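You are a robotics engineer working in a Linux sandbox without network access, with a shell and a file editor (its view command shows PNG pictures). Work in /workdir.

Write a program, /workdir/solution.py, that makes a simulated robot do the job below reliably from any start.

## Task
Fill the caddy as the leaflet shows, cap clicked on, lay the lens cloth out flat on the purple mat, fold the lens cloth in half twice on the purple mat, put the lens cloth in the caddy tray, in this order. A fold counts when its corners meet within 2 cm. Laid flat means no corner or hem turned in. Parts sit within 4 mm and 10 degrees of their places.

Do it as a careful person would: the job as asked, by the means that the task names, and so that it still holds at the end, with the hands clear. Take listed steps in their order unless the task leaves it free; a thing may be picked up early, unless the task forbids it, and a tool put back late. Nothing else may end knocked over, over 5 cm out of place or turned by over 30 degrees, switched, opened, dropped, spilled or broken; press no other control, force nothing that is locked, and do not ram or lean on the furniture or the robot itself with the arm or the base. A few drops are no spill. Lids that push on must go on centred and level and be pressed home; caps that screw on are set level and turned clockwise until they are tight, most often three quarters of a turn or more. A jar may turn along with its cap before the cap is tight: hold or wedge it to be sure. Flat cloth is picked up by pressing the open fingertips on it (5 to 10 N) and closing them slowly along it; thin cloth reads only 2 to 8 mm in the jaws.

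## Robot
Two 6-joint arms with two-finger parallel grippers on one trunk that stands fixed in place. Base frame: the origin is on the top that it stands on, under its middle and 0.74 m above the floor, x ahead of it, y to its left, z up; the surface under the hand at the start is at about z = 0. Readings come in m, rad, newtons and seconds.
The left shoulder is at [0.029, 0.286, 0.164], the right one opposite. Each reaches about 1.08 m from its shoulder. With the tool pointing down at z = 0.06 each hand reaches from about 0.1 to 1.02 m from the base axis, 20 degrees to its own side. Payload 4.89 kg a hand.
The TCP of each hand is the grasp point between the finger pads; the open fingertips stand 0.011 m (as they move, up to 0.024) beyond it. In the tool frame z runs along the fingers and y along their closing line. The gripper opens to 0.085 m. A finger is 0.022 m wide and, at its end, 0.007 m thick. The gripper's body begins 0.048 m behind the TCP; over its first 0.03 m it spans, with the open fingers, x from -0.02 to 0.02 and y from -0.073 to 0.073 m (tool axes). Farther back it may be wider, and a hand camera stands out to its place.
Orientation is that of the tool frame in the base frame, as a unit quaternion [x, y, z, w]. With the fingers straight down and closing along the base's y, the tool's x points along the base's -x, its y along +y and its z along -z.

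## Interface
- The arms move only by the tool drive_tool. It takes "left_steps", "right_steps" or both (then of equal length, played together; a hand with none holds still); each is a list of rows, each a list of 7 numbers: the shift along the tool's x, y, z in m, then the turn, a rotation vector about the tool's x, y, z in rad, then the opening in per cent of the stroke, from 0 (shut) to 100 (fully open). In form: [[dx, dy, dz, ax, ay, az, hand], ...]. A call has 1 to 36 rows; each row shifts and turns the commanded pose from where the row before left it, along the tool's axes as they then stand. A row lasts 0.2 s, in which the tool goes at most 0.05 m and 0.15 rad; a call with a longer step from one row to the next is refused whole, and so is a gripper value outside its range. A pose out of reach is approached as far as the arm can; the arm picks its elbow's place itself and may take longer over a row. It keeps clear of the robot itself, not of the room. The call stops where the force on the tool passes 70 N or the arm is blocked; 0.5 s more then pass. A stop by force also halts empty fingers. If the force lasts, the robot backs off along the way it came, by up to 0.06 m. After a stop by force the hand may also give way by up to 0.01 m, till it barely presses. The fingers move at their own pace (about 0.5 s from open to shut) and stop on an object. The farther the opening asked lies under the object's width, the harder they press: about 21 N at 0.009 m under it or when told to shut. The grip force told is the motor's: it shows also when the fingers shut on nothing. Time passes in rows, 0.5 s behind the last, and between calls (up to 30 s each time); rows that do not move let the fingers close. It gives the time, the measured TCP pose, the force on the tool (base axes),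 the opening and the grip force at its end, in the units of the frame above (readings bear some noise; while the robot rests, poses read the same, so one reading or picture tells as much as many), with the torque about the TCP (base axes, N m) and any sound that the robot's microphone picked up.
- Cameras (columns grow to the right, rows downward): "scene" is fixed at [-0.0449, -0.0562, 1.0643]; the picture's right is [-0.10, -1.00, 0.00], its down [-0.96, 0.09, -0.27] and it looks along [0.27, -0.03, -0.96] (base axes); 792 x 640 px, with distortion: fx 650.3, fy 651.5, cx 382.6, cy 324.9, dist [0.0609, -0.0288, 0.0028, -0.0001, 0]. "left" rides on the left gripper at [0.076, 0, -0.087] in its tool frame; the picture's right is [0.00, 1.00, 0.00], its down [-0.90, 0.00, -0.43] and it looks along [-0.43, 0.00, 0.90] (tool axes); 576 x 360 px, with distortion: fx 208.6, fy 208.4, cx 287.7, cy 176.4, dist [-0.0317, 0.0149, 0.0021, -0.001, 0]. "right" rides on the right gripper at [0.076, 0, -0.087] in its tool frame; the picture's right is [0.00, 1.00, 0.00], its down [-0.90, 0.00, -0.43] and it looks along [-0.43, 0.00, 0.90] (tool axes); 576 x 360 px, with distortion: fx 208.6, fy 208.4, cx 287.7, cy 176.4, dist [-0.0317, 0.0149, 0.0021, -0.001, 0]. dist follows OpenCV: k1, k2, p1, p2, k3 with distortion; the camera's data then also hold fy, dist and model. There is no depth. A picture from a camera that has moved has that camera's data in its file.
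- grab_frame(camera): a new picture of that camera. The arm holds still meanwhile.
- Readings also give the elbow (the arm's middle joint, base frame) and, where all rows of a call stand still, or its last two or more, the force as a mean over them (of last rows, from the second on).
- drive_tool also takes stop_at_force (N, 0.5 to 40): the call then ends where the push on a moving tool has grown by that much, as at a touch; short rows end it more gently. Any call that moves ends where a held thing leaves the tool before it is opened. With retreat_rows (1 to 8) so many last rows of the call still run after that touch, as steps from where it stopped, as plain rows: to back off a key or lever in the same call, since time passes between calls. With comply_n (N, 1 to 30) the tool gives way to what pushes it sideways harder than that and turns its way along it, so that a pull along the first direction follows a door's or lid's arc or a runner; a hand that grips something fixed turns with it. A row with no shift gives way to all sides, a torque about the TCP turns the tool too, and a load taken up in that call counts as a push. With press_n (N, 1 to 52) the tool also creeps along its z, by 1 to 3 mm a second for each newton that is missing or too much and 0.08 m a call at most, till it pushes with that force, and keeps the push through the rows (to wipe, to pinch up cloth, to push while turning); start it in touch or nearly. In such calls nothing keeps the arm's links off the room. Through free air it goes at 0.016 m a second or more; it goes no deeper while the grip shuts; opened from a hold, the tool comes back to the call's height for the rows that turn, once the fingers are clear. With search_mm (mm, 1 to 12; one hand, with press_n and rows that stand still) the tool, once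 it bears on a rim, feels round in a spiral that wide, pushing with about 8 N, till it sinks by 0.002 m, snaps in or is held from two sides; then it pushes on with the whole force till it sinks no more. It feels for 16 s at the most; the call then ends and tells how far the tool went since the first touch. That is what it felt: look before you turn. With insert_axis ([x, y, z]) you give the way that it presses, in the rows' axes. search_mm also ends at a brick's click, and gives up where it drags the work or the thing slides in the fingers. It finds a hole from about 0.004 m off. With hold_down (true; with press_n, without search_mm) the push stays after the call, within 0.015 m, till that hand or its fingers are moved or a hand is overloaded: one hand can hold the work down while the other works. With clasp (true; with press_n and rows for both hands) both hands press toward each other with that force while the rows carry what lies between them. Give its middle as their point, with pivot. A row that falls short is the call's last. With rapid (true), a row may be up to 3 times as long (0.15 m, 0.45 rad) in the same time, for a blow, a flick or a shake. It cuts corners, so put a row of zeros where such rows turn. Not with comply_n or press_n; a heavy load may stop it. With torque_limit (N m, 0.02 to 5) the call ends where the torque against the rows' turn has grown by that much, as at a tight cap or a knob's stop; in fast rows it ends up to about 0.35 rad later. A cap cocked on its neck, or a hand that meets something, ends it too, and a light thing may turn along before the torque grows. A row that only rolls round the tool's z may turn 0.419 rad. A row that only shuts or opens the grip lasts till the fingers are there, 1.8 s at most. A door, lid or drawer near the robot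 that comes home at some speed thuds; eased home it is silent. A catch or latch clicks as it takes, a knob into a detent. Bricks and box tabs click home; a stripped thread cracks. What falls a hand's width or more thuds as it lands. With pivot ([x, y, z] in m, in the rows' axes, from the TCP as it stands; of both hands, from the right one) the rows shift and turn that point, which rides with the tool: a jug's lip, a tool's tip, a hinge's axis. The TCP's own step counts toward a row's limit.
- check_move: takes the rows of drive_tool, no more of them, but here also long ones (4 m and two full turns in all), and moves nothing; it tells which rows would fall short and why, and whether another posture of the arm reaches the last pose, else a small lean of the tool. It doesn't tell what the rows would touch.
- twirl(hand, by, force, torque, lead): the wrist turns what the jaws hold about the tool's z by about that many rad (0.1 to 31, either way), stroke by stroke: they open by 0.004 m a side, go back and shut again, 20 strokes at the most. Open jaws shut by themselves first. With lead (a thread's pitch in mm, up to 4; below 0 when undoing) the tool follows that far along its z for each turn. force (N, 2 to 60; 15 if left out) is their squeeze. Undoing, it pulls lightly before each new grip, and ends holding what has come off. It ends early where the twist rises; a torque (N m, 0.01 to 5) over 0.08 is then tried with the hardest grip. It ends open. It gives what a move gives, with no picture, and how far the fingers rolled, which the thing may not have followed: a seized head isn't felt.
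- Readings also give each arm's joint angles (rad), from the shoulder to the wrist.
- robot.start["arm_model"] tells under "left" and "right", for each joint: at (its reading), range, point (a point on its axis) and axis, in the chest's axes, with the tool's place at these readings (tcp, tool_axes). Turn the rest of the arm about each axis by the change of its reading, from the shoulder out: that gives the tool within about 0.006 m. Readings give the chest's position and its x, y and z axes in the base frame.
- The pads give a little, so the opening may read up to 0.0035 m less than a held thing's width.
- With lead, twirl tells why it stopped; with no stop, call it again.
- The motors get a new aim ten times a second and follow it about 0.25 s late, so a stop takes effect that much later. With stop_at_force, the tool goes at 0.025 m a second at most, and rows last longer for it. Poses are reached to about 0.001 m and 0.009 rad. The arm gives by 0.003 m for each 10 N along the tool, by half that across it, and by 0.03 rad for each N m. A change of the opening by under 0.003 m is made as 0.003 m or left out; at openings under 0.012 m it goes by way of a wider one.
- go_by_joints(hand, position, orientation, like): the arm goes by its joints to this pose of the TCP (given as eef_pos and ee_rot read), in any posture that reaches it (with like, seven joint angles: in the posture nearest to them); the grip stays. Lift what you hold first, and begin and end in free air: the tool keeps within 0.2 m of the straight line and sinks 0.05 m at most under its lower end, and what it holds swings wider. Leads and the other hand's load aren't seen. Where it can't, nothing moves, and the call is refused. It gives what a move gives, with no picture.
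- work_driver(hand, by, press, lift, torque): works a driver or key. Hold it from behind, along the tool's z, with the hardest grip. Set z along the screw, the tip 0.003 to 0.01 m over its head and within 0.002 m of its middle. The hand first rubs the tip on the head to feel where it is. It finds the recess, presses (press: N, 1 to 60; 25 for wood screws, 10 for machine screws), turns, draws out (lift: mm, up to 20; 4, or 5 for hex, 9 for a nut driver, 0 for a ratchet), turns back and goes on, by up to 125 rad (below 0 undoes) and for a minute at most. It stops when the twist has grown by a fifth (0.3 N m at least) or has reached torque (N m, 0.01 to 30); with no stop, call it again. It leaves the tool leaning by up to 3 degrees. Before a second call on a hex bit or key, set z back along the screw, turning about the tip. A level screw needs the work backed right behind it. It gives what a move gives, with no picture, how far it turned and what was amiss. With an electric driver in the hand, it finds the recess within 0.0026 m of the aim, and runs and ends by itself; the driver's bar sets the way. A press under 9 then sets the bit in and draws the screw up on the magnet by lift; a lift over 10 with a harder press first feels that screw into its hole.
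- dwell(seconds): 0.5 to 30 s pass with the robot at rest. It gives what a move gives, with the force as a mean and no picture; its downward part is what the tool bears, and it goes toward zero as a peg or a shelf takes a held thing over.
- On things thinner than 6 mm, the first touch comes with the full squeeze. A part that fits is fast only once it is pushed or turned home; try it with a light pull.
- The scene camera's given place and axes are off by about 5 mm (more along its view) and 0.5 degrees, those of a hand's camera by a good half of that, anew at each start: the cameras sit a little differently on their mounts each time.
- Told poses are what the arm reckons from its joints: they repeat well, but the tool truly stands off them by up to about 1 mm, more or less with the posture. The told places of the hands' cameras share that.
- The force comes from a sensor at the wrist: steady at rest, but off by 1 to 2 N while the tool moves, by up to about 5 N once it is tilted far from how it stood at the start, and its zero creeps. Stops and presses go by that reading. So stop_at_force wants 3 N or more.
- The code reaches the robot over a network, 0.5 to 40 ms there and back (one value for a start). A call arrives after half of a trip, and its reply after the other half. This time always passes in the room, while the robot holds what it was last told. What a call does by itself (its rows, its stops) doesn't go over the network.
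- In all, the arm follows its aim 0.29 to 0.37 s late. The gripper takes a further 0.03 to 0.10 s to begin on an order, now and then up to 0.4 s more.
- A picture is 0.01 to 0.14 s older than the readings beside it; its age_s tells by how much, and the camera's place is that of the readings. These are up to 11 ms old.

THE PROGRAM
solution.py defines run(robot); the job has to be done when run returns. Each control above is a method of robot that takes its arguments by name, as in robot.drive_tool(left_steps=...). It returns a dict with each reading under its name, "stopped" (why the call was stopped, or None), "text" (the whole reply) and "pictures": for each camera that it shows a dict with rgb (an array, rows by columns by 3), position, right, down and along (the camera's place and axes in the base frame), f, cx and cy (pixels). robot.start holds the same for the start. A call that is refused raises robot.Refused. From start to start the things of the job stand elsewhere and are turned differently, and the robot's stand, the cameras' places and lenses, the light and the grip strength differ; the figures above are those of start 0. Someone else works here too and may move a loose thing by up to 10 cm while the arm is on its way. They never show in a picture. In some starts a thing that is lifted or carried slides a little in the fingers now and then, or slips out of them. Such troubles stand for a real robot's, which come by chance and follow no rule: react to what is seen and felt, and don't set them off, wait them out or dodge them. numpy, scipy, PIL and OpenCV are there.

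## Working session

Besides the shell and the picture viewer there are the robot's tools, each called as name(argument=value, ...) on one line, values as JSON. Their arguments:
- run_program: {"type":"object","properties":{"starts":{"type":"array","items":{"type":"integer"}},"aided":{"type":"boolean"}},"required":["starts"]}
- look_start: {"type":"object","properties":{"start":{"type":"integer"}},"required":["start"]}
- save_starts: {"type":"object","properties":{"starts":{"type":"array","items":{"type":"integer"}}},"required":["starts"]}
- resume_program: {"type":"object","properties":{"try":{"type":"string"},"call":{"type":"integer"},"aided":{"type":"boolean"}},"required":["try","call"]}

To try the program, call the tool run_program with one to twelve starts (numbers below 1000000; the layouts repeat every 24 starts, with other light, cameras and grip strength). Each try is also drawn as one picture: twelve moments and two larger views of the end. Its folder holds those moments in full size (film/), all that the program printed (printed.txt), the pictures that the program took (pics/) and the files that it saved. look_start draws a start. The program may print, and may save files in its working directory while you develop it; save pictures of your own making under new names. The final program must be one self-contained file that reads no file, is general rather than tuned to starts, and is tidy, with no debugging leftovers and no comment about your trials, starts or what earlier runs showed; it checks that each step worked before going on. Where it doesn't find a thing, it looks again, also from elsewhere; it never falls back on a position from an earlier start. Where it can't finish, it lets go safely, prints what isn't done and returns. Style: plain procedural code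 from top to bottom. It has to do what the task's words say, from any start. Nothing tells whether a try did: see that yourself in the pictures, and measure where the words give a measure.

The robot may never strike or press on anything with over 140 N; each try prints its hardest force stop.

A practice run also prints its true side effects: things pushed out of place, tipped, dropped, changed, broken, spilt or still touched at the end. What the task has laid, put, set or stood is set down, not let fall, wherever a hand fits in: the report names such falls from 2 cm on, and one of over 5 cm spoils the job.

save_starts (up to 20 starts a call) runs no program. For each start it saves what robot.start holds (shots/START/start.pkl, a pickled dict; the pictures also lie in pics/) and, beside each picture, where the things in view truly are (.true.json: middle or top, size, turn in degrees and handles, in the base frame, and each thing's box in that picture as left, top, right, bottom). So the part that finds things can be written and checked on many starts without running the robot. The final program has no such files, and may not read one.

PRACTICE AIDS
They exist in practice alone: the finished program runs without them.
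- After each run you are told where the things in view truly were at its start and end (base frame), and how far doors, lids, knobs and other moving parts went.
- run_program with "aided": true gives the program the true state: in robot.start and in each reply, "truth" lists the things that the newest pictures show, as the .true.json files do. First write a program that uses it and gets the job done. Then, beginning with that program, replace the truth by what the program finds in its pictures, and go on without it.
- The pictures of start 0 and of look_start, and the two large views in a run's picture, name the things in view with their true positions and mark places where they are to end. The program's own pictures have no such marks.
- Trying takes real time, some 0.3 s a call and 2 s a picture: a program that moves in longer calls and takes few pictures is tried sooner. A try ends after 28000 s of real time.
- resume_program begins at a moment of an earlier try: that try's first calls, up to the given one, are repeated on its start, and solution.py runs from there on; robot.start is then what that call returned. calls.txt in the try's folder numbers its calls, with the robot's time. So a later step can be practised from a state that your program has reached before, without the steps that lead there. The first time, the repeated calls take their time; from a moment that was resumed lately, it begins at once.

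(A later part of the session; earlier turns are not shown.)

View /workdir/view/m2.png

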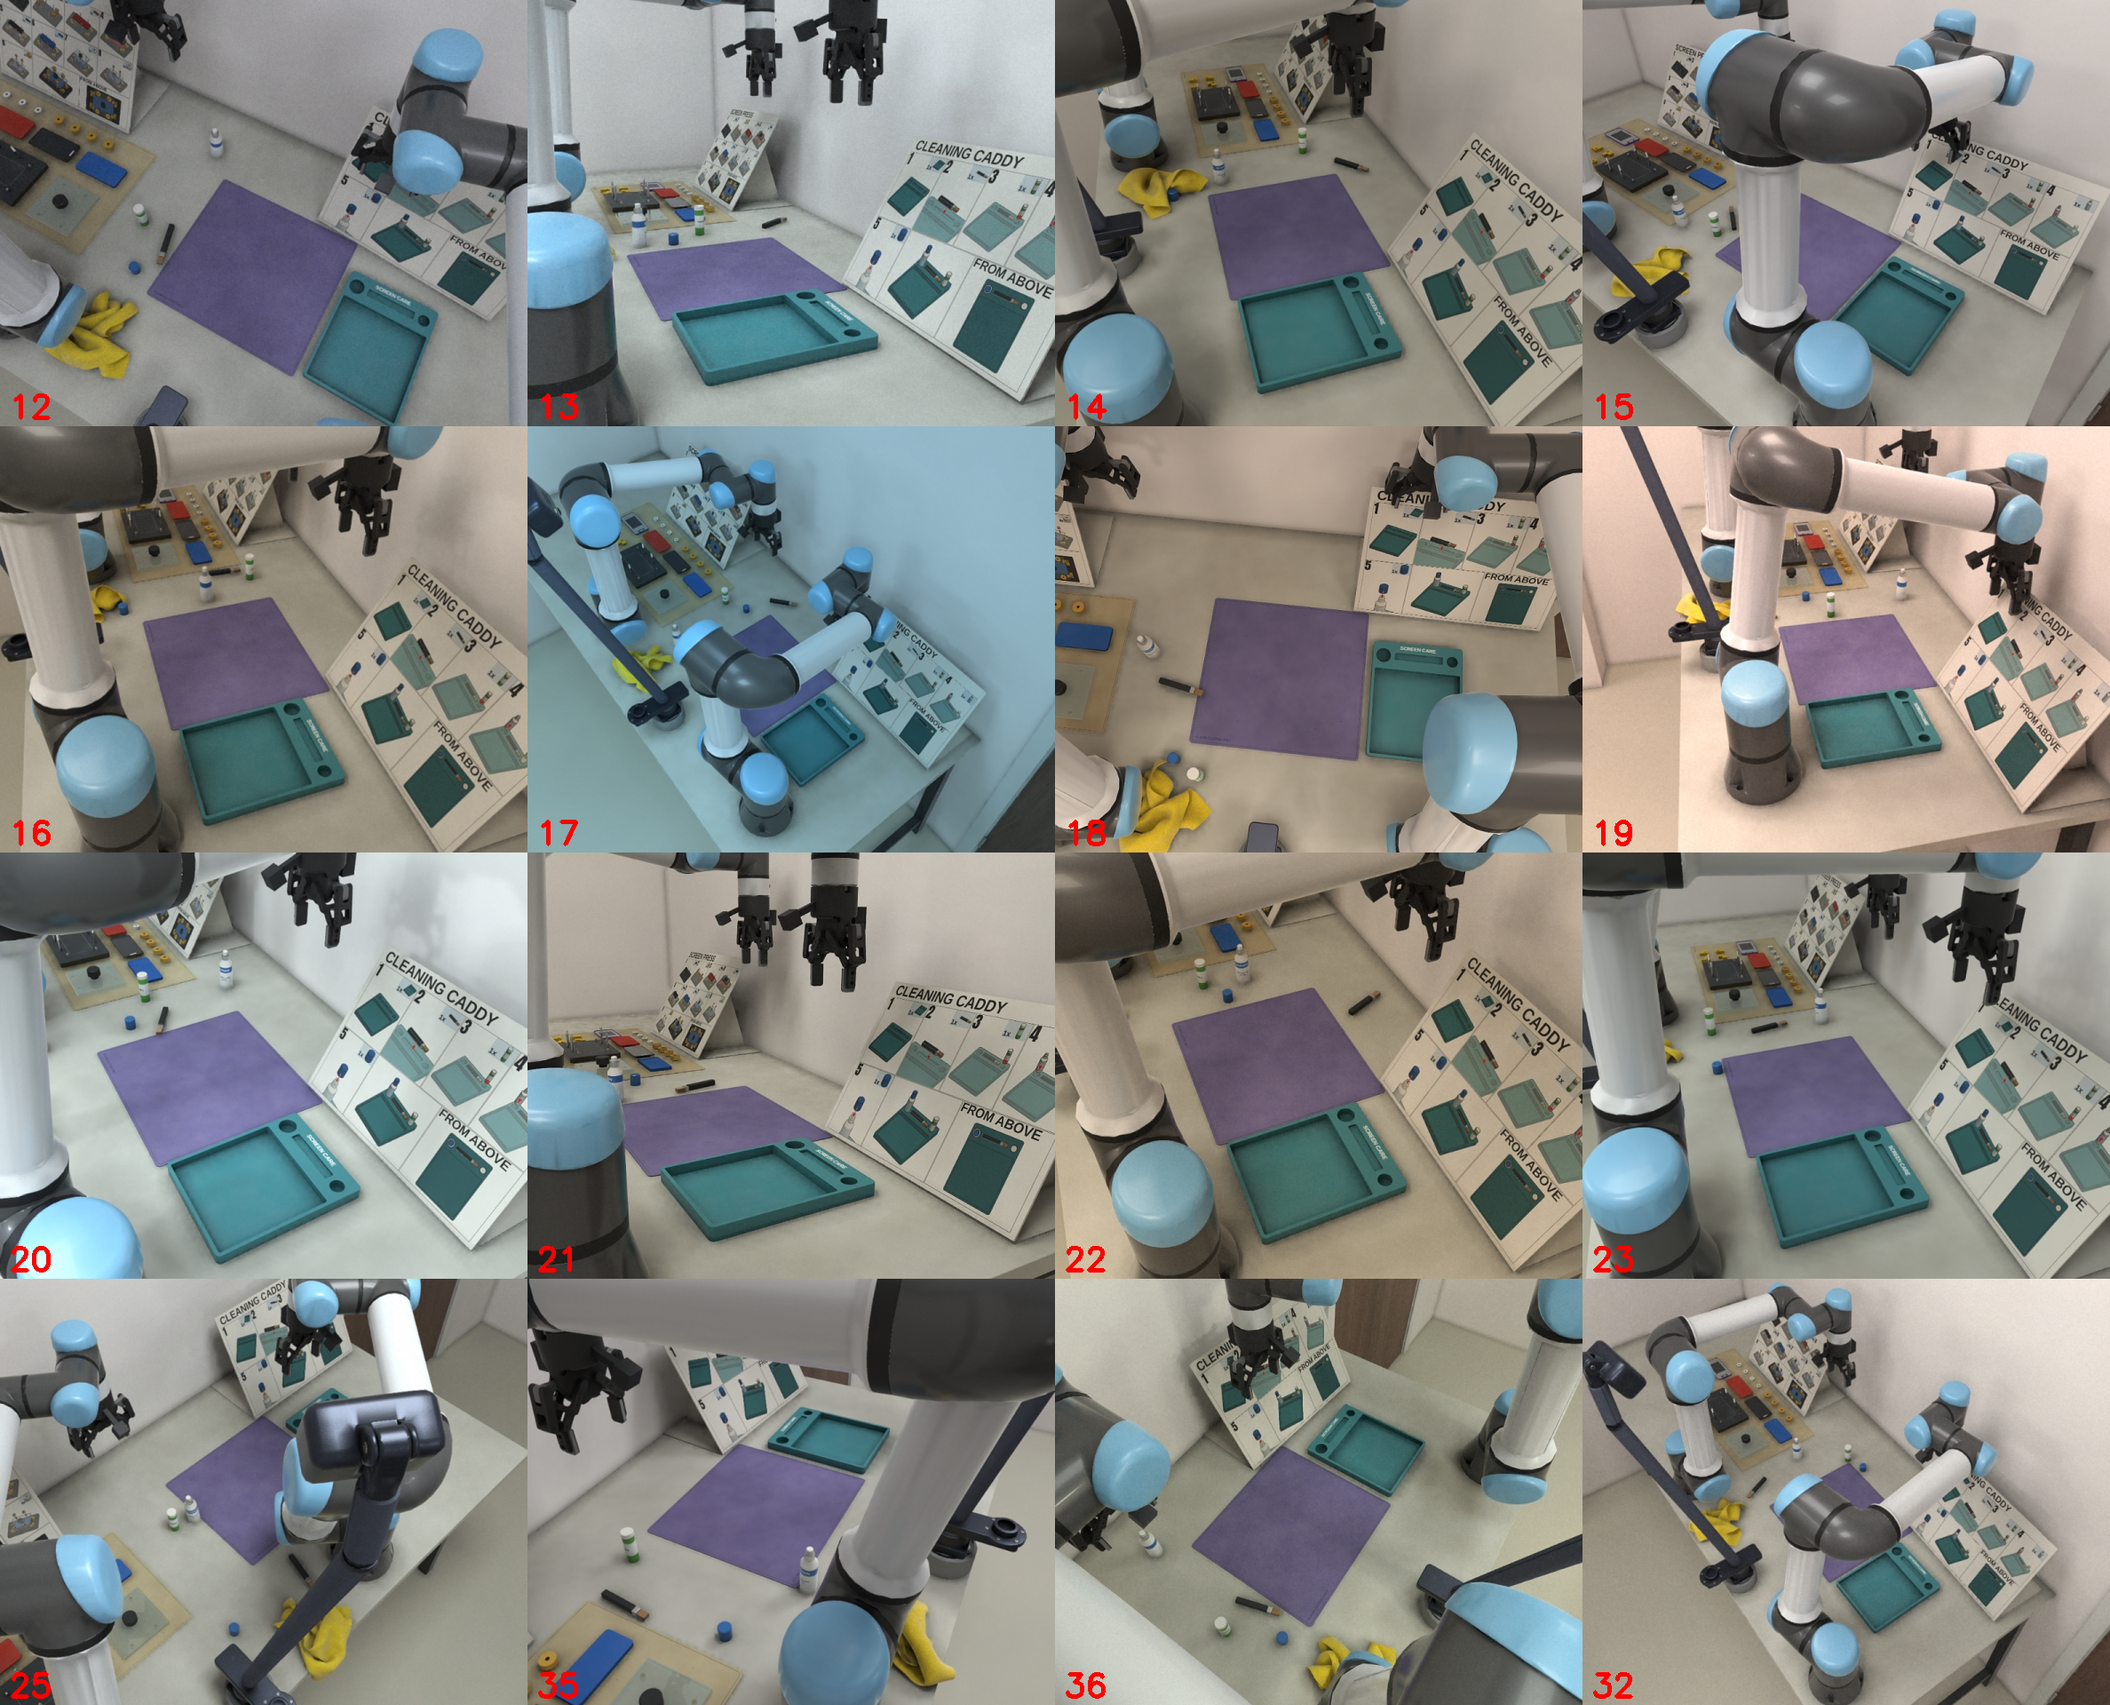

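View /workdir/view/leaf.png

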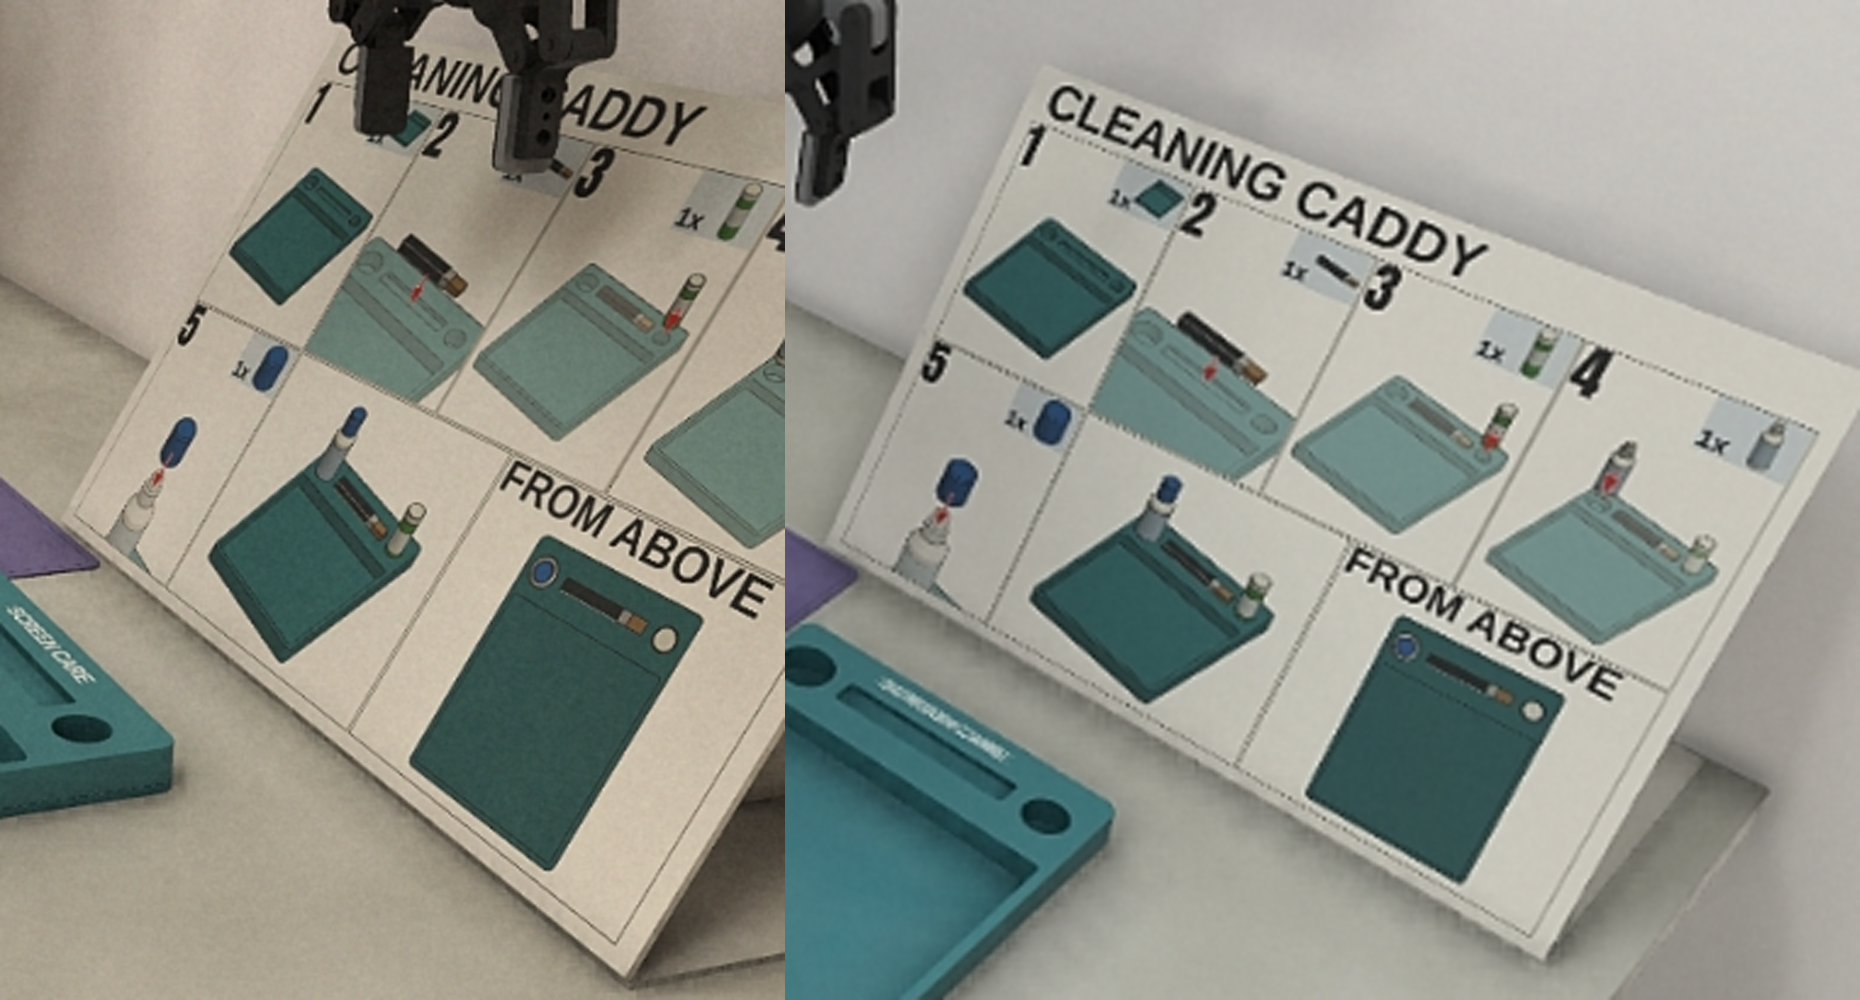

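look_start(start=25)

```text
time_s: 0.0
left_eef_pos: [0.5519, -0.1003, 0.2556]
left_ee_rot: [0.0, 1.0, 0.0, 0.0]
left_force: [0.0, 0.0, 0.0]
left_wrist_torque: [0.0, 0.0, 0.0]
left_gripper_width: 0.0851
left_finger_force: 0.1
left_joint angles: [0.625, 0.525, 0.0, 1.133, 1.658, 1.571, 0.625]
left_elbow: [0.229, 0.2899, 0.532]
right_eef_pos: [0.3785, -0.5244, 0.3348]
right_ee_rot: [0.0, 1.0, -0.001, 0.001]
right_force: [0.0, 0.0, 0.0]
right_wrist_torque: [0.0, 0.0, 0.0]
right_gripper_width: 0.0851
right_finger_force: 0.1
right_joint angles: [-0.73, -0.449, 0.0, 1.943, 1.496, 1.571, -0.728]
right_elbow: [-0.073, -0.2921, 0.5471]
chest position: [-0.0002, 0.0, 0.164]
chest axes: [[1.0, 0.0004, 0.0], [-0.0004, 1.0, 0.0], [0.0, 0.0, 1.0]]
pictures: runs/003_start25/pics/000_scene.png, runs/003_start25/pics/000_right.png, runs/003_start25/pics/000_left.png
```

View /workdir/runs/003_start25/pics/000_scene.png

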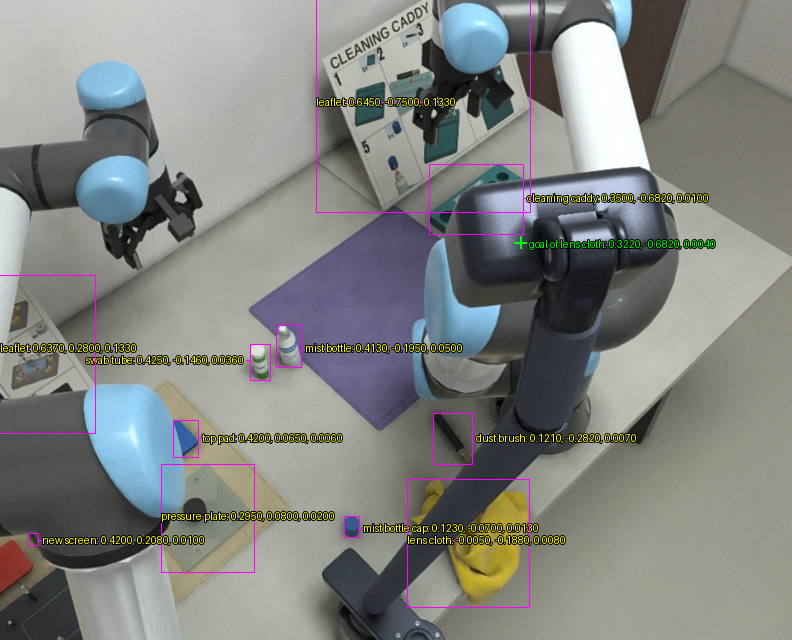

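```bash
cd /workdir; python3 -c "
import json,pickle,glob,numpy as np
for i in range(24):
    T={}
    for j in (i,i+24):
      for f in glob.glob(f'shots/{j}/pics/*.true.json'):
        for t in json.load(open(f))['things']: T[t['name']]=t
    d=pickle.load(open(f'shots/{i}/start.pkl','rb'))
    c=T.get('lens cloth')
    if c:
        print(i,c['own_corners'],c['top_z'],d['left_eef_pos'],d['right_eef_pos'], [T[n]['size'] for n in ('dust brush','swab tube','mist bottle','mist bottle cap','cleaning caddy','purple mat') if n in T] if i<3 else '')
    s=set(T)
print(s)
for i in range(40):
    d=pickle.load(open(f'shots/{i}/start.pkl','rb'))
    p=d['pictures']
    print(i,[(c,p[c]['rgb'].shape[:2],p[c]['f'],p[c]['model']) for c in p], d['arm_model']['left']['point'][0],d['arm_model']['right']['point'][0])
"
```

```text
0 [[0.106, 0.191, 0.001], [0.103, 0.261, 0.008], [-0.064, 0.255, 0.001], [-0.033, 0.135, 0.001]] 0.045 [0.5336, 0.1726, 0.3265] [0.5218, -0.2047, 0.2401] [[0.1, 0.013, 0.013], [0.023, 0.023, 0.072], [0.03, 0.03, 0.099], [0.023, 0.023, 0.025], [0.196, 0.252, 0.02], [0.36, 0.336]]
1 [[0.087, -0.215, 0.006], [0.074, -0.134, 0.013], [-0.066, -0.162, -0.098], [-0.012, -0.296, 0.001]] 0.056 [0.466, -0.0893, 0.2697] [0.4294, -0.5426, 0.3195] [[0.1, 0.013, 0.013], [0.023, 0.023, 0.072], [0.03, 0.03, 0.099], [0.023, 0.023, 0.025], [0.196, 0.252, 0.02], [0.36, 0.336]]
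2 [[0.199, 0.079, 0.02], [0.19, 0.163, 0.011], [0.039, 0.117, 0.001], [0.062, 0.02, 0.001]] 0.061 [0.5429, 0.1418, 0.3268] [0.6088, -0.4276, 0.2507] [[0.1, 0.013, 0.013], [0.023, 0.023, 0.072], [0.03, 0.03, 0.099], [0.023, 0.023, 0.025], [0.196, 0.252, 0.02], [0.36, 0.336]]
3 [[0.177, 0.115, 0.001], [0.164, 0.2, 0.015], [0.027, 0.153, 0.001], [0.049, 0.06, 0.001]] 0.056 [0.5489, 0.1156, 0.29] [0.5626, -0.2556, 0.2837] 
4 [[0.171, 0.173, 0.001], [0.157, 0.248, 0.02], [0.004, 0.217, 0.001], [0.045, 0.117, 0.001]] 0.044 [0.557, 0.2881, 0.3283] [0.533, -0.1764, 0.2926] 
5 [[0.071, 0.194, 0.012], [0.081, 0.267, 0.008], [-0.08, 0.273, 0.001], [-0.062, 0.154, 0.001]] 0.057 [0.5266, 0.1926, 0.2925] [0.5651, -0.2861, 0.3033] 
6 [[0.031, 0.206, 0.001], [0.033, 0.289, 0.017], [-0.089, 0.296, -0.059], [-0.085, 0.285, -0.116]] 0.046 [0.5815, 0.3435, 0.3267] [0.5136, -0.2246, 0.2514] 
7 [[0.221, 0.205, 0.003], [0.188, 0.278, 0.009], [0.057, 0.189, 0.001], [0.146, 0.104, 0.001]] 0.06 [0.552, 0.3198, 0.291] [0.5517, -0.1039, 0.3263] 
8 [[0.146, 0.215, 0.012], [0.112, 0.288, 0.007], [-0.013, 0.198, 0.001], [0.048, 0.111, 0.001]] 0.056 [0.5474, 0.2456, 0.2914] [0.5492, -0.1137, 0.3367] 
9 [[0.107, 0.161, 0.018], [0.112, 0.244, 0.013], [-0.046, 0.241, 0.001], [-0.029, 0.13, 0.001]] 0.061 [0.5683, 0.2657, 0.3123] [0.5299, -0.2787, 0.3405] 
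10 [[0.138, 0.199, 0.004], [0.121, 0.267, 0.007], [-0.015, 0.2, 0.001], [0.035, 0.121, 0.001]] 0.081 [0.6299, 0.409, 0.3447] [0.6563, -0.1886, 0.2484] 
11 [[0.116, 0.212, 0.012], [0.082, 0.288, 0.013], [-0.025, 0.19, 0.002], [0.034, 0.11, 0.001]] 0.083 [0.6481, 0.4784, 0.3255] [0.543, -0.1406, 0.3451] 
12 [[0.174, 0.18, 0.001], [0.178, 0.26, 0.011], [0.015, 0.239, 0.001], [0.046, 0.127, 0.001]] 0.05 [0.5742, 0.3431, 0.3297] [0.5361, -0.166, 0.3052] 
13 [[0.184, 0.16, 0.006], [0.163, 0.239, 0.011], [0.002, 0.163, 0.001], [0.094, 0.082, 0.001]] 0.056 [0.5953, 0.3766, 0.3312] [0.5293, -0.1857, 0.3393] 
14 [[0.222, 0.218, 0.026], [0.196, 0.265, 0.008], [0.026, 0.241, 0.001], [0.078, 0.131, 0.001]] 0.06 [0.5884, 0.3268, 0.297] [0.4672, -0.0839, 0.3447] 
15 [[0.166, 0.117, 0.013], [0.152, 0.199, 0.012], [0.021, 0.116, 0.001], [0.094, 0.041, 0.001]] 0.056 [0.576, 0.1676, 0.2982] [0.5921, -0.2946, 0.2679] 
16 [[0.129, 0.206, 0.012], [0.101, 0.288, 0.023], [-0.024, 0.231, 0.001], [0.026, 0.135, 0.001]] 0.056 [0.5848, 0.2893, 0.2678] [0.5344, -0.172, 0.3239] 
17 [[0.114, 0.168, 0.001], [0.117, 0.242, 0.011], [-0.047, 0.228, 0.001], [-0.005, 0.111, 0.001]] 0.056 [0.5261, 0.1953, 0.2709] [0.5152, -0.2221, 0.2509] 
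18 [[0.168, 0.22, 0.02], [0.139, 0.289, 0.016], [0.019, 0.209, 0.001], [0.083, 0.117, 0.001]] 0.06 [0.6426, 0.3696, 0.2526] [0.6641, -0.2286, 0.2751] 
19 [[0.06, 0.197, 0.001], [0.061, 0.273, 0.013], [-0.104, 0.279, -0.012], [-0.083, 0.165, 0.001]] 0.055 [0.5582, 0.2095, 0.3449] [0.605, -0.2672, 0.2432] 
22 [[0.069, 0.181, 0.011], [0.06, 0.261, 0.013], [-0.069, 0.207, 0.001], [-0.043, 0.114, 0.001]] 0.081 [0.6223, 0.2884, 0.3444] [0.5149, -0.2225, 0.3384] 
23 [[0.113, 0.158, 0.001], [0.106, 0.236, 0.013], [-0.036, 0.191, 0.001], [0.008, 0.082, 0.001]] 0.057 [0.6513, 0.2162, 0.2459] [0.5907, -0.2927, 0.3212] 
{'cleaning caddy', 'thumb nut', 'mist bottle cap', 'caddy tray', 'swab tube', 'dust brush', 'leaflet', 'lens cloth', 'mist bottle', 'top pad', 'purple mat'}
0 [('scene', (640, 792), 650.3, 'radial'), ('right', (360, 576), 208.6, 'radial'), ('left', (360, 576), 208.6, 'radial')] [0.06, 0.42, 0.0] [0.06, -0.42, 0.0]
1 [('scene', (640, 792), 613.3, 'radial'), ('right', (360, 576), 208.6, 'radial'), ('left', (360, 576), 208.6, 'radial')] [0.06, 0.42, 0.0] [0.06, -0.42, 0.0]
2 [('scene', (640, 792), 752.2, 'radial'), ('right', (360, 576), 208.6, 'radial'), ('left', (360, 576), 208.6, 'radial')] [0.06, 0.42, 0.0] [0.06, -0.42, 0.0]
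3 [('scene', (640, 792), 838.8, 'radial'), ('right', (360, 576), 208.6, 'radial'), ('left', (360, 576), 208.6, 'radial')] [0.06, 0.42, 0.0] [0.06, -0.42, 0.0]
4 [('scene', (640, 792), 870.6, 'radial'), ('right', (360, 576), 208.6, 'radial'), ('left', (360, 576), 208.6, 'radial')] [0.06, 0.42, 0.0] [0.06, -0.42, 0.0]
5 [('scene', (640, 792), 766.1, 'radial'), ('right', (360, 576), 208.6, 'radial'), ('left', (360, 576), 208.6, 'radial')] [0.06, 0.42, 0.0] [0.06, -0.42, 0.0]
6 [('scene', (640, 792), 717.5, 'radial'), ('right', (360, 576), 208.6, 'radial'), ('left', (360, 576), 208.6, 'radial')] [0.06, 0.42, 0.0] [0.06, -0.42, 0.0]
7 [('scene', (640, 792), 575.9, 'radial'), ('right', (360, 576), 208.6, 'radial'), ('left', (360, 576), 208.6, 'radial')] [0.06, 0.42, 0.0] [0.06, -0.42, 0.0]
8 [('scene', (640, 792), 668.0, 'radial'), ('right', (360, 576), 208.6, 'radial'), ('left', (360, 576), 208.6, 'radial')] [0.06, 0.42, 0.0] [0.06, -0.42, 0.0]
9 [('scene', (640, 792), 578.6, 'radial'), ('right', (360, 576), 208.6, 'radial'), ('left', (360, 576), 208.6, 'radial')] [0.06, 0.42, 0.0] [0.06, -0.42, 0.0]
10 [('scene', (640, 792), 870.6, 'radial'), ('right', (360, 576), 208.6, 'radial'), ('left', (360, 576), 208.6, 'radial')] [0.06, 0.42, 0.0] [0.06, -0.42, 0.0]
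11 [('scene', (640, 792), 870.6, 'radial'), ('right', (360, 576), 208.6, 'radial'), ('left', (360, 576), 208.6, 'radial')] [0.06, 0.42, 0.0] [0.06, -0.42, 0.0]
12 [('scene', (640, 792), 720.2, 'radial'), ('right', (360, 576), 208.6, 'radial'), ('left', (360, 576), 208.6, 'radial')] [0.06, 0.42, 0.0] [0.06, -0.42, 0.0]
13 [('scene', (640, 792), 840.4, 'radial'), ('right', (360, 576), 208.6, 'radial'), ('left', (360, 576), 208.6, 'radial')] [0.06, 0.42, 0.0] [0.06, -0.42, 0.0]
14 [('scene', (640, 792), 745.5, 'radial'), ('right', (360, 576), 208.6, 'radial'), ('left', (360, 576), 208.6, 'radial')] [0.06, 0.42, 0.0] [0.06, -0.42, 0.0]
15 [('scene', (640, 792), 659.7, 'radial'), ('right', (360, 576), 208.6, 'radial'), ('left', (360, 576), 208.6, 'radial')] [0.06, 0.42, 0.0] [0.06, -0.42, 0.0]
16 [('scene', (640, 792), 740.6, 'radial'), ('right', (360, 576), 208.6, 'radial'), ('left', (360, 576), 208.6, 'radial')] [0.06, 0.42, 0.0] [0.06, -0.42, 0.0]
17 [('scene', (640, 792), 870.6, 'radial'), ('right', (360, 576), 208.6, 'radial'), ('left', (360, 576), 208.6, 'radial')] [0.06, 0.42, 0.0] [0.06, -0.42, 0.0]
18 [('scene', (640, 792), 766.0, 'radial'), ('right', (360, 576), 208.6, 'radial'), ('left', (360, 576), 208.6, 'radial')] [0.06, 0.42, 0.0] [0.06, -0.42, 0.0]
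19 [('scene', (640, 792), 870.6, 'radial'), ('right', (360, 576), 208.6, 'radial'), ('left', (360, 576), 208.6, 'radial')] [0.06, 0.42, 0.0] [0.06, -0.42, 0.0]
20 [('scene', (640, 792), 836.7, 'radial'), ('right', (360, 576), 208.6, 'radial'), ('left', (360, 576), 208.6, 'radial')] [0.06, 0.42, 0.0] [0.06, -0.42, 0.0]
21 [('scene', (640, 792), 870.6, 'radial'), ('right', (360, 576), 208.6, 'radial'), ('left', (360, 576), 208.6, 'radial')] [0.06, 0.42, 0.0] [0.06, -0.42, 0.0]
22 [('scene', (640, 792), 870.6, 'radial'), ('right', (360, 576), 208.6, 'radial'), ('left', (360, 576), 208.6, 'radial')] [0.06, 0.42, 0.0] [0.06, -0.42, 0.0]
23 [('scene', (640, 792), 748.9, 'radial'), ('right', (360, 576), 208.6, 'radial'), ('left', (360, 576), 208.6, 'radial')] [0.06, 0.42, 0.0] [0.06, -0.42, 0.0]
24 [('scene', (640, 792), 863.9, 'radial'), ('right', (360, 576), 208.6, 'radial'), ('left', (360, 576), 208.6, 'radial')] [0.06, 0.42, 0.0] [0.06, -0.42, 0.0]
25 [('scene', (640, 792), 870.6, 'radial'), ('right', (360, 576), 208.6, 'radial'), ('left', (360, 576), 208.6, 'radial')] [0.06, 0.42, 0.0] [0.06, -0.42, 0.0]
26 [('scene', (640, 792), 781.8, 'radial'), ('right', (360, 576), 208.6, 'radial'), ('left', (360, 576), 208.6, 'radial')] [0.06, 0.42, 0.0] [0.06, -0.42, 0.0]
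27 [('scene', (640, 792), 637.5, 'radial'), ('right', (360, 576), 208.6, 'radial'), ('left', (360, 576), 208.6, 'radial')] [0.06, 0.42, 0.0] [0.06, -0.42, 0.0]
28 [('scene', (640, 792), 870.6, 'radial'), ('right', (360, 576), 208.6, 'radial'), ('left', (360, 576), 208.6, 'radial')] [0.06, 0.42, 0.0] [0.06, -0.42, 0.0]
29 [('scene', (640, 792), 665.5, 'radial'), ('right', (360, 576), 208.6, 'radial'), ('left', (360, 576), 208.6, 'radial')] [0.06, 0.42, 0.0] [0.06, -0.42, 0.0]
30 [('scene', (640, 792), 736.7, 'radial'), ('right', (360, 576), 208.6, 'radial'), ('left', (360, 576), 208.6, 'radial')] [0.06, 0.42, 0.0] [0.06, -0.42, 0.0]
31 [('scene', (640, 792), 794.0, 'radial'), ('right', (360, 576), 208.6, 'radial'), ('left', (360, 576), 208.6, 'radial')] [0.06, 0.42, 0.0] [0.06, -0.42, 0.0]
32 [('scene', (640, 792), 870.6, 'radial'), ('right', (360, 576), 208.6, 'radial'), ('left', (360, 576), 208.6, 'radial')] [0.06, 0.42, 0.0] [0.06, -0.42, 0.0]
33 [('scene', (640, 792), 726.4, 'radial'), ('right', (360, 576), 208.6, 'radial'), ('left', (360, 576), 208.6, 'radial')] [0.06, 0.42, 0.0] [0.06, -0.42, 0.0]
34 [('scene', (640, 792), 856.7, 'radial'), ('right', (360, 576), 208.6, 'radial'), ('left', (360, 576), 208.6, 'radial')] [0.06, 0.42, 0.0] [0.06, -0.42, 0.0]
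35 [('scene', (640, 792), 759.9, 'radial'), ('right', (360, 576), 208.6, 'radial'), ('left', (360, 576), 208.6, 'radial')] [0.06, 0.42, 0.0] [0.06, -0.42, 0.0]
36 [('scene', (640, 792), 629.3, 'radial'), ('right', (360, 576), 208.6, 'radial'), ('left', (360, 576), 208.6, 'radial')] [0.06, 0.42, 0.0] [0.06, -0.42, 0.0]
37 [('scene', (640, 792), 870.6, 'radial'), ('right', (360, 576), 208.6, 'radial'), ('left', (360, 576), 208.6, 'radial')] [0.06, 0.42, 0.0] [0.06, -0.42, 0.0]
38 [('scene', (640, 792), 669.6, 'radial'), ('right', (360, 576), 208.6, 'radial'), ('left', (360, 576), 208.6, 'radial')] [0.06, 0.42, 0.0] [0.06, -0.42, 0.0]
39 [('scene', (640, 792), 870.6, 'radial'), ('right', (360, 576), 208.6, 'radial'), ('left', (360, 576), 208.6, 'radial')] [0.06, 0.42, 0.0] [0.06, -0.42, 0.0]
```

```bash
cd /workdir
cat > solution.py <<'E'
import numpy as np, time, os, sys
from scipy.spatial.transform import Rotation as Rot
def run(robot):
    print(os.getcwd(), os.listdir('.'), [a for a in dir(robot) if not a.startswith('_')])
    print([k for k in robot.start])
    t=time.time()
    r=robot.drive_tool(left_steps=[[0.03,0,0,0,0,0,100]]*4,right_steps=[[0.03,0,0,0,0,0,100]]*4)
    print('dt',time.time()-t, list(r.keys()), list(r['pictures'].keys()));print(r['text']); print(r.get('truth'))
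    t=time.time()
    r=robot.grab_frame(camera='left')
    print('dt',time.time()-t, list(r.keys()), list(r['pictures'].keys()));print(r['text']); print(r.get('truth'))
    t=time.time()
    r=robot.check_move(left_steps=[[0.3,0,0.2,0,0,0,100],[0.1,0,0,0,0,0,100],[0.1,0,0,0,0,0,100]])
    print('dt',time.time()-t, r)
    t=time.time()
    r=robot.check_move(right_steps=[[0.2,0.2,0.0,0,0,0,100],[0.1,0.1,0,0,0,0,100],[0.1,0.1,0.1,0,0,0,100],[0.1,0,0.1,0,0,0,100]])
    print('dt',time.time()-t, r)
    t=time.time()
    r=robot.dwell(seconds=5)
    print('dt',time.time()-t, r['text'])
    t=time.time()
    r=robot.drive_tool(left_steps=[[0.0,0,0,0,0,0.1,100]]*30)
    print('dt',time.time()-t, r['text'])
    r=robot.grab_frame(camera='left')
    r=robot.grab_frame(camera='right')
    r=robot.grab_frame(camera='scene')
E
```

```text
(no output)
```

run_program(starts=[0], aided=true)

```text
start 0: the program ran to its end; ended at 14 s after 9 calls; force stops 0; side effects: none; picture: runs/004_start0/film.png
truly, at the start (base frame, m): dust brush middle [0.181, 0.175, 0.007], turned -47.0 degrees; swab tube middle [0.405, 0.244, 0.036], turned -176.0 degrees; mist bottle middle [0.513, 0.146, 0.05], turned 71.0 degrees; mist bottle cap middle [0.371, 0.2, 0.013], turned 46.0 degrees; lens cloth middle [0.011, 0.238, 0.018], its own corners [[0.106, 0.191, 0.001], [0.103, 0.261, 0.008], [-0.064, 0.255, 0.001], [-0.033, 0.135, 0.001]], 28% lying open; purple mat top [0.33, -0.04, 0.002], turned -90.0 degrees; caddy tray top [0.272, -0.332, 0.004], turned -90.0 degrees; leaflet middle [0.592, -0.363, 0.133], turned -90.0 degrees; cleaning caddy middle [0.3, -0.332, 0.01], turned -90.0 degrees; thumb nut middle [0.435, 0.44, 0.009], turned -90.0 degrees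; top pad middle [0.37, 0.415, 0.006], turned -90.0 degrees
truly, at the end (base frame, m): dust brush middle [0.181, 0.175, 0.007], turned -47.0 degrees; swab tube middle [0.405, 0.244, 0.036], turned -176.0 degrees; mist bottle middle [0.513, 0.146, 0.05], turned 71.0 degrees; mist bottle cap middle [0.371, 0.2, 0.013], turned 46.0 degrees; lens cloth middle [0.011, 0.238, 0.018], its own corners [[0.106, 0.191, 0.001], [0.103, 0.261, 0.008], [-0.064, 0.255, 0.001], [-0.033, 0.135, 0.001]], 28% lying open; purple mat top [0.33, -0.04, 0.002], turned -90.0 degrees; caddy tray top [0.272, -0.332, 0.004], turned -90.0 degrees; cleaning caddy middle [0.3, -0.332, 0.01], turned -90.0 degrees; leaflet middle [0.592, -0.363, 0.133], turned -90.0 degrees; top pad middle [0.37, 0.415, 0.006], turned -90.0 degrees; thumb nut middle [0.435, 0.44, 0.009], turned -90.0 degrees; pressure plate middle [0.245, 0.43, 0.02], turned -90.0 degrees; thumb nut middle [0.435, 0.492, 0.009], turned -90.0 degrees
, 0.182], 'yaw': -90.0}, {'name': 'cleaning caddy', 'centre': [0.3, -0.332, 0.01], 'size': [0.196, 0.252, 0.02], 'yaw': -90.0, 'tilt': 0, 'foot_top_z': [0.0, 0.02]}, {'name': 'leaflet', 'centre': [0.592, -0.363, 0.133], 'size': [0.42, 0.193, 0.265], 'yaw': -90.0, 'tilt': 0, 'foot_top_z': [0.0, 0.265]}, {'name': 'top pad', 'centre': [0.37, 0.415, 0.006], 'size': [0.12, 0.056, 0.008], 'yaw': -90.0, 'tilt': 0, 'foot_top_z': [0.002, 0.01]}, {'name': 'thumb nut', 'centre': [0.435, 0.44, 0.009], 'size': [0.026, 0.026, 0.014], 'yaw': -90.0, 'tilt': 0, 'foot_top_z': [0.002, 0.016]}, {'name': 'pressure plate', 'centre': [0.245, 0.43, 0.02], 'size': [0.12, 0.116, 0.035], 'yaw': -90.0, 'tilt': 0, 'foot_top_z': [0.002, 0.037]}, {'name': 'thumb nut', 'centre': [0.435, 0.492, 0.009], 'size': [0.026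, 0.026, 0.014], 'yaw': -90.0, 'tilt': 0, 'foot_top_z': [0.002, 0.016]}], 'pictures': {}}
dt 3.9580421447753906 time_s: 7.0
left_eef_pos: [0.4133, 0.1729, 0.3264]
left_ee_rot: [0.0, 1.0, 0.0, 0.0]
left_force: [-0.1, -0.8, 0.1]
left_mean force: [0.0, -0.8, 0.15]
left_wrist_torque: [0.14, -0.03, 0.0]
left_gripper_width: 0.0851
left_finger_force: 0.1
left_joint angles: [0.293, -0.194, 0.0, 1.798, 1.604, 1.571, 0.293]
left_elbow: [-0.0209, 0.437, 0.581]
right_eef_pos: [0.4018, -0.2046, 0.2401]
right_ee_rot: [0.0, 1.0, 0.0, 0.0]
right_force: [0.2, -0.4, 0.7]
right_mean force: [0.23, -0.34, 0.53]
right_wrist_torque: [0.04, 0.03, -0.03]
right_gripper_width: 0.0851
right_finger_force: 0.0
right_joint angles: [0.223, -0.236, 0.0, 2.053, 1.817, 1.571, 0.223]
right_elbow: [-0.038, -0.4349, 0.5771]
chest position: [-0.0001, 0.0, 0.164]
chest axes: [[1.0, 0.0, 0.0], [0.0, 1.0, 0.0], [0.0, 0.0, 1.0]]
dt 5.603608846664429 time_s: 13.6
left_eef_pos: [0.4133, 0.1726, 0.326]
left_ee_rot: [0.997, 0.072, -0.001, -0.002]
left_force: [-0.7, -0.7, 0.4]
left_wrist_torque: [0.11, -0.11, 0.0]
left_gripper_width: 0.0851
left_finger_force: 0.0
left_joint angles: [0.297, -0.19, 0.0, 1.794, 1.6, 1.574, -2.702]
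left_elbow: [-0.0191, 0.4369, 0.581]
right_eef_pos: [0.402, -0.2045, 0.24]
right_ee_rot: [0.0, 1.0, 0.0, 0.0]
right_force: [0.3, -0.4, 0.6]
right_wrist_torque: [0.04, 0.05, -0.03]
right_gripper_width: 0.0851
right_finger_force: 0.0
right_joint angles: [0.223, -0.236, 0.0, 2.053, 1.817, 1.571, 0.223]
right_elbow: [-0.038, -0.4349, 0.5771]
left joints allow a turn about the tool's z of: [0.349, -5.76]
chest position: [-0.0001, 0.0, 0.164]
chest axes: [[1.0, 0.0, 0.0], [0.0, 1.0, 0.0], [0.0, 0.0, 1.0]]
```

```bash
cd /workdir; ls -R runs | tail -40
```

```text
000_scene.json
000_scene.png

runs/004_start0:
calls.txt
film
film.png
pics
printed.txt
solution.py

runs/004_start0/film:
00_0s.png
01_0s.png
02_7s.png
03_7s.png
04_7s.png
05_14s.png
06_14s.png
07_14s.png
08_14s.png
09_14s.png
10_14s.png
11_14s.png

runs/004_start0/pics:
000_left.json
000_left.png
000_right.json
000_right.png
000_scene.json
000_scene.png
002_left.json
002_left.png
009_left.json
009_left.png
010_right.json
010_right.png
011_scene.json
011_scene.png
```

```bash
cd /workdir; cut -c1-600 runs/004_start0/printed.txt | grep -v -E '^(left|right|chest)' | head -40; cat runs/004_start0/calls.txt | cut -c1-200; python3 -c "
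import cv2,numpy as np
ims=[cv2.imread(f'runs/004_start0/pics/{n}.png') for n in ('002_left','009_left','010_right')]
cv2.imwrite('view/a.png',np.hstack(ims))"
```

```text
/workdir/runs/004_start0 ['.link', 'solution.py', 'printed.txt', 'pics'] ['Refused', 'start']
['stopped', 'text', 'time_s', 'left_eef_pos', 'left_ee_rot', 'left_force', 'left_wrist_torque', 'left_gripper_width', 'left_finger_force', 'left_joint angles', 'left_elbow', 'right_eef_pos', 'right_ee_rot', 'right_force', 'right_wrist_torque', 'right_gripper_width', 'right_finger_force', 'right_joint angles', 'right_elbow', 'chest position', 'chest axes', 'truth', 'pictures', 'arm_model']
dt 1.429325819015503 ['stopped', 'text', 'time_s', 'left_eef_pos', 'left_ee_rot', 'left_force', 'left_wrist_torque', 'left_gripper_width', 'left_finger_force', 'left_joint angles', 'left_elbow', 'right_eef_pos', 'right_ee_rot', 'right_force', 'right_wrist_torque', 'right_gripper_width', 'right_finger_force', 'right_joint angles', 'right_elbow', "left joints allow a turn about the tool's z of", "right joints allow a turn about the tool's z of", 'chest position', 'chest axes', 'truth', 'pictures'] []
time_s: 1.4
[{'name': 'dust brush', 'centre': [0.181, 0.175, 0.007], 'size': [0.1, 0.013, 0.013], 'yaw': -47.0, 'tilt': 0, 'foot_top_z': [0.0, 0.013]}, {'name': 'swab tube', 'centre': [0.405, 0.244, 0.036], 'size': [0.023, 0.023, 0.072], 'yaw': -176.0, 'tilt': 0, 'foot_top_z': [0.0, 0.072]}, {'name': 'mist bottle', 'centre': [0.513, 0.146, 0.05], 'size': [0.03, 0.03, 0.099], 'yaw': 71.0, 'tilt': 0, 'foot_top_z': [0.0, 0.099]}, {'name': 'mist bottle cap', 'centre': [0.371, 0.2, 0.013], 'size': [0.023, 0.023, 0.025], 'yaw': 46.0, 'tilt': 0, 'foot_top_z': [0.0, 0.025]}, {'name': 'lens cloth', 'centre': [0.01
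dt 0.9881157875061035 ['stopped', 'text', 'taken', 'truth', 'pictures'] ['left']
taken
[{'name': 'dust brush', 'centre': [0.181, 0.175, 0.007], 'size': [0.1, 0.013, 0.013], 'yaw': -47.0, 'tilt': 0, 'foot_top_z': [0.0, 0.013]}, {'name': 'swab tube', 'centre': [0.405, 0.244, 0.036], 'size': [0.023, 0.023, 0.072], 'yaw': -176.0, 'tilt': 0, 'foot_top_z': [0.0, 0.072]}, {'name': 'mist bottle', 'centre': [0.513, 0.146, 0.05], 'size': [0.03, 0.03, 0.099], 'yaw': 71.0, 'tilt': 0, 'foot_top_z': [0.0, 0.099]}, {'name': 'mist bottle cap', 'centre': [0.371, 0.2, 0.013], 'size': [0.023, 0.023, 0.025], 'yaw': 46.0, 'tilt': 0, 'foot_top_z': [0.0, 0.025]}, {'name': 'lens cloth', 'centre': [0.01
dt 0.22418999671936035 {'stopped': None, 'text': 'every row is in reach', 'every row is in reach': '', 'truth': [{'name': 'dust brush', 'centre': [0.181, 0.175, 0.007], 'size': [0.1, 0.013, 0.013], 'yaw': -47.0, 'tilt': 0, 'foot_top_z': [0.0, 0.013]}, {'name': 'swab tube', 'centre': [0.405, 0.244, 0.036], 'size': [0.023, 0.023, 0.072], 'yaw': -176.0, 'tilt': 0, 'foot_top_z': [0.0, 0.072]}, {'name': 'mist bottle', 'centre': [0.513, 0.146, 0.05], 'size': [0.03, 0.03, 0.099], 'yaw': 71.0, 'tilt': 0, 'foot_top_z': [0.0, 0.099]}, {'name': 'mist bottle cap', 'centre': [0.371, 0.2, 0.013], 'size': [0
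dt 0.3867006301879883 {'stopped': None, 'text': 'right hand would fall short: row 3, 4 (row 3: the arm would meet the other arm; short by 0.092 m and 0.0 rad; another posture of the arm reaches the last pose)', 'right hand would fall short': 'row 3, 4 (row 3: the arm would meet the other arm; short by 0.092 m and 0.0 rad; another posture of the arm reaches the last pose)', 'truth': [{'name': 'dust brush', 'centre': [0.181, 0.175, 0.007], 'size': [0.1, 0.013, 0.013], 'yaw': -47.0, 'tilt': 0, 'foot_top_z': [0.0, 0.013]}, {'name': 'swab tube', 'centre': [0.405, 0.244, 0.036], 'size': [0.023, 0.02
dt 3.9580421447753906 time_s: 7.0
dt 5.603608846664429 time_s: 13.6
1 1.4 s drive_tool
2 1.4 s grab_frame
3 1.4 s check_move
4 1.5 s check_move
5 7.0 s dwell
6 13.6 s drive_tool
7 13.6 s grab_frame
8 13.6 s grab_frame
9 13.6 s grab_frame
```

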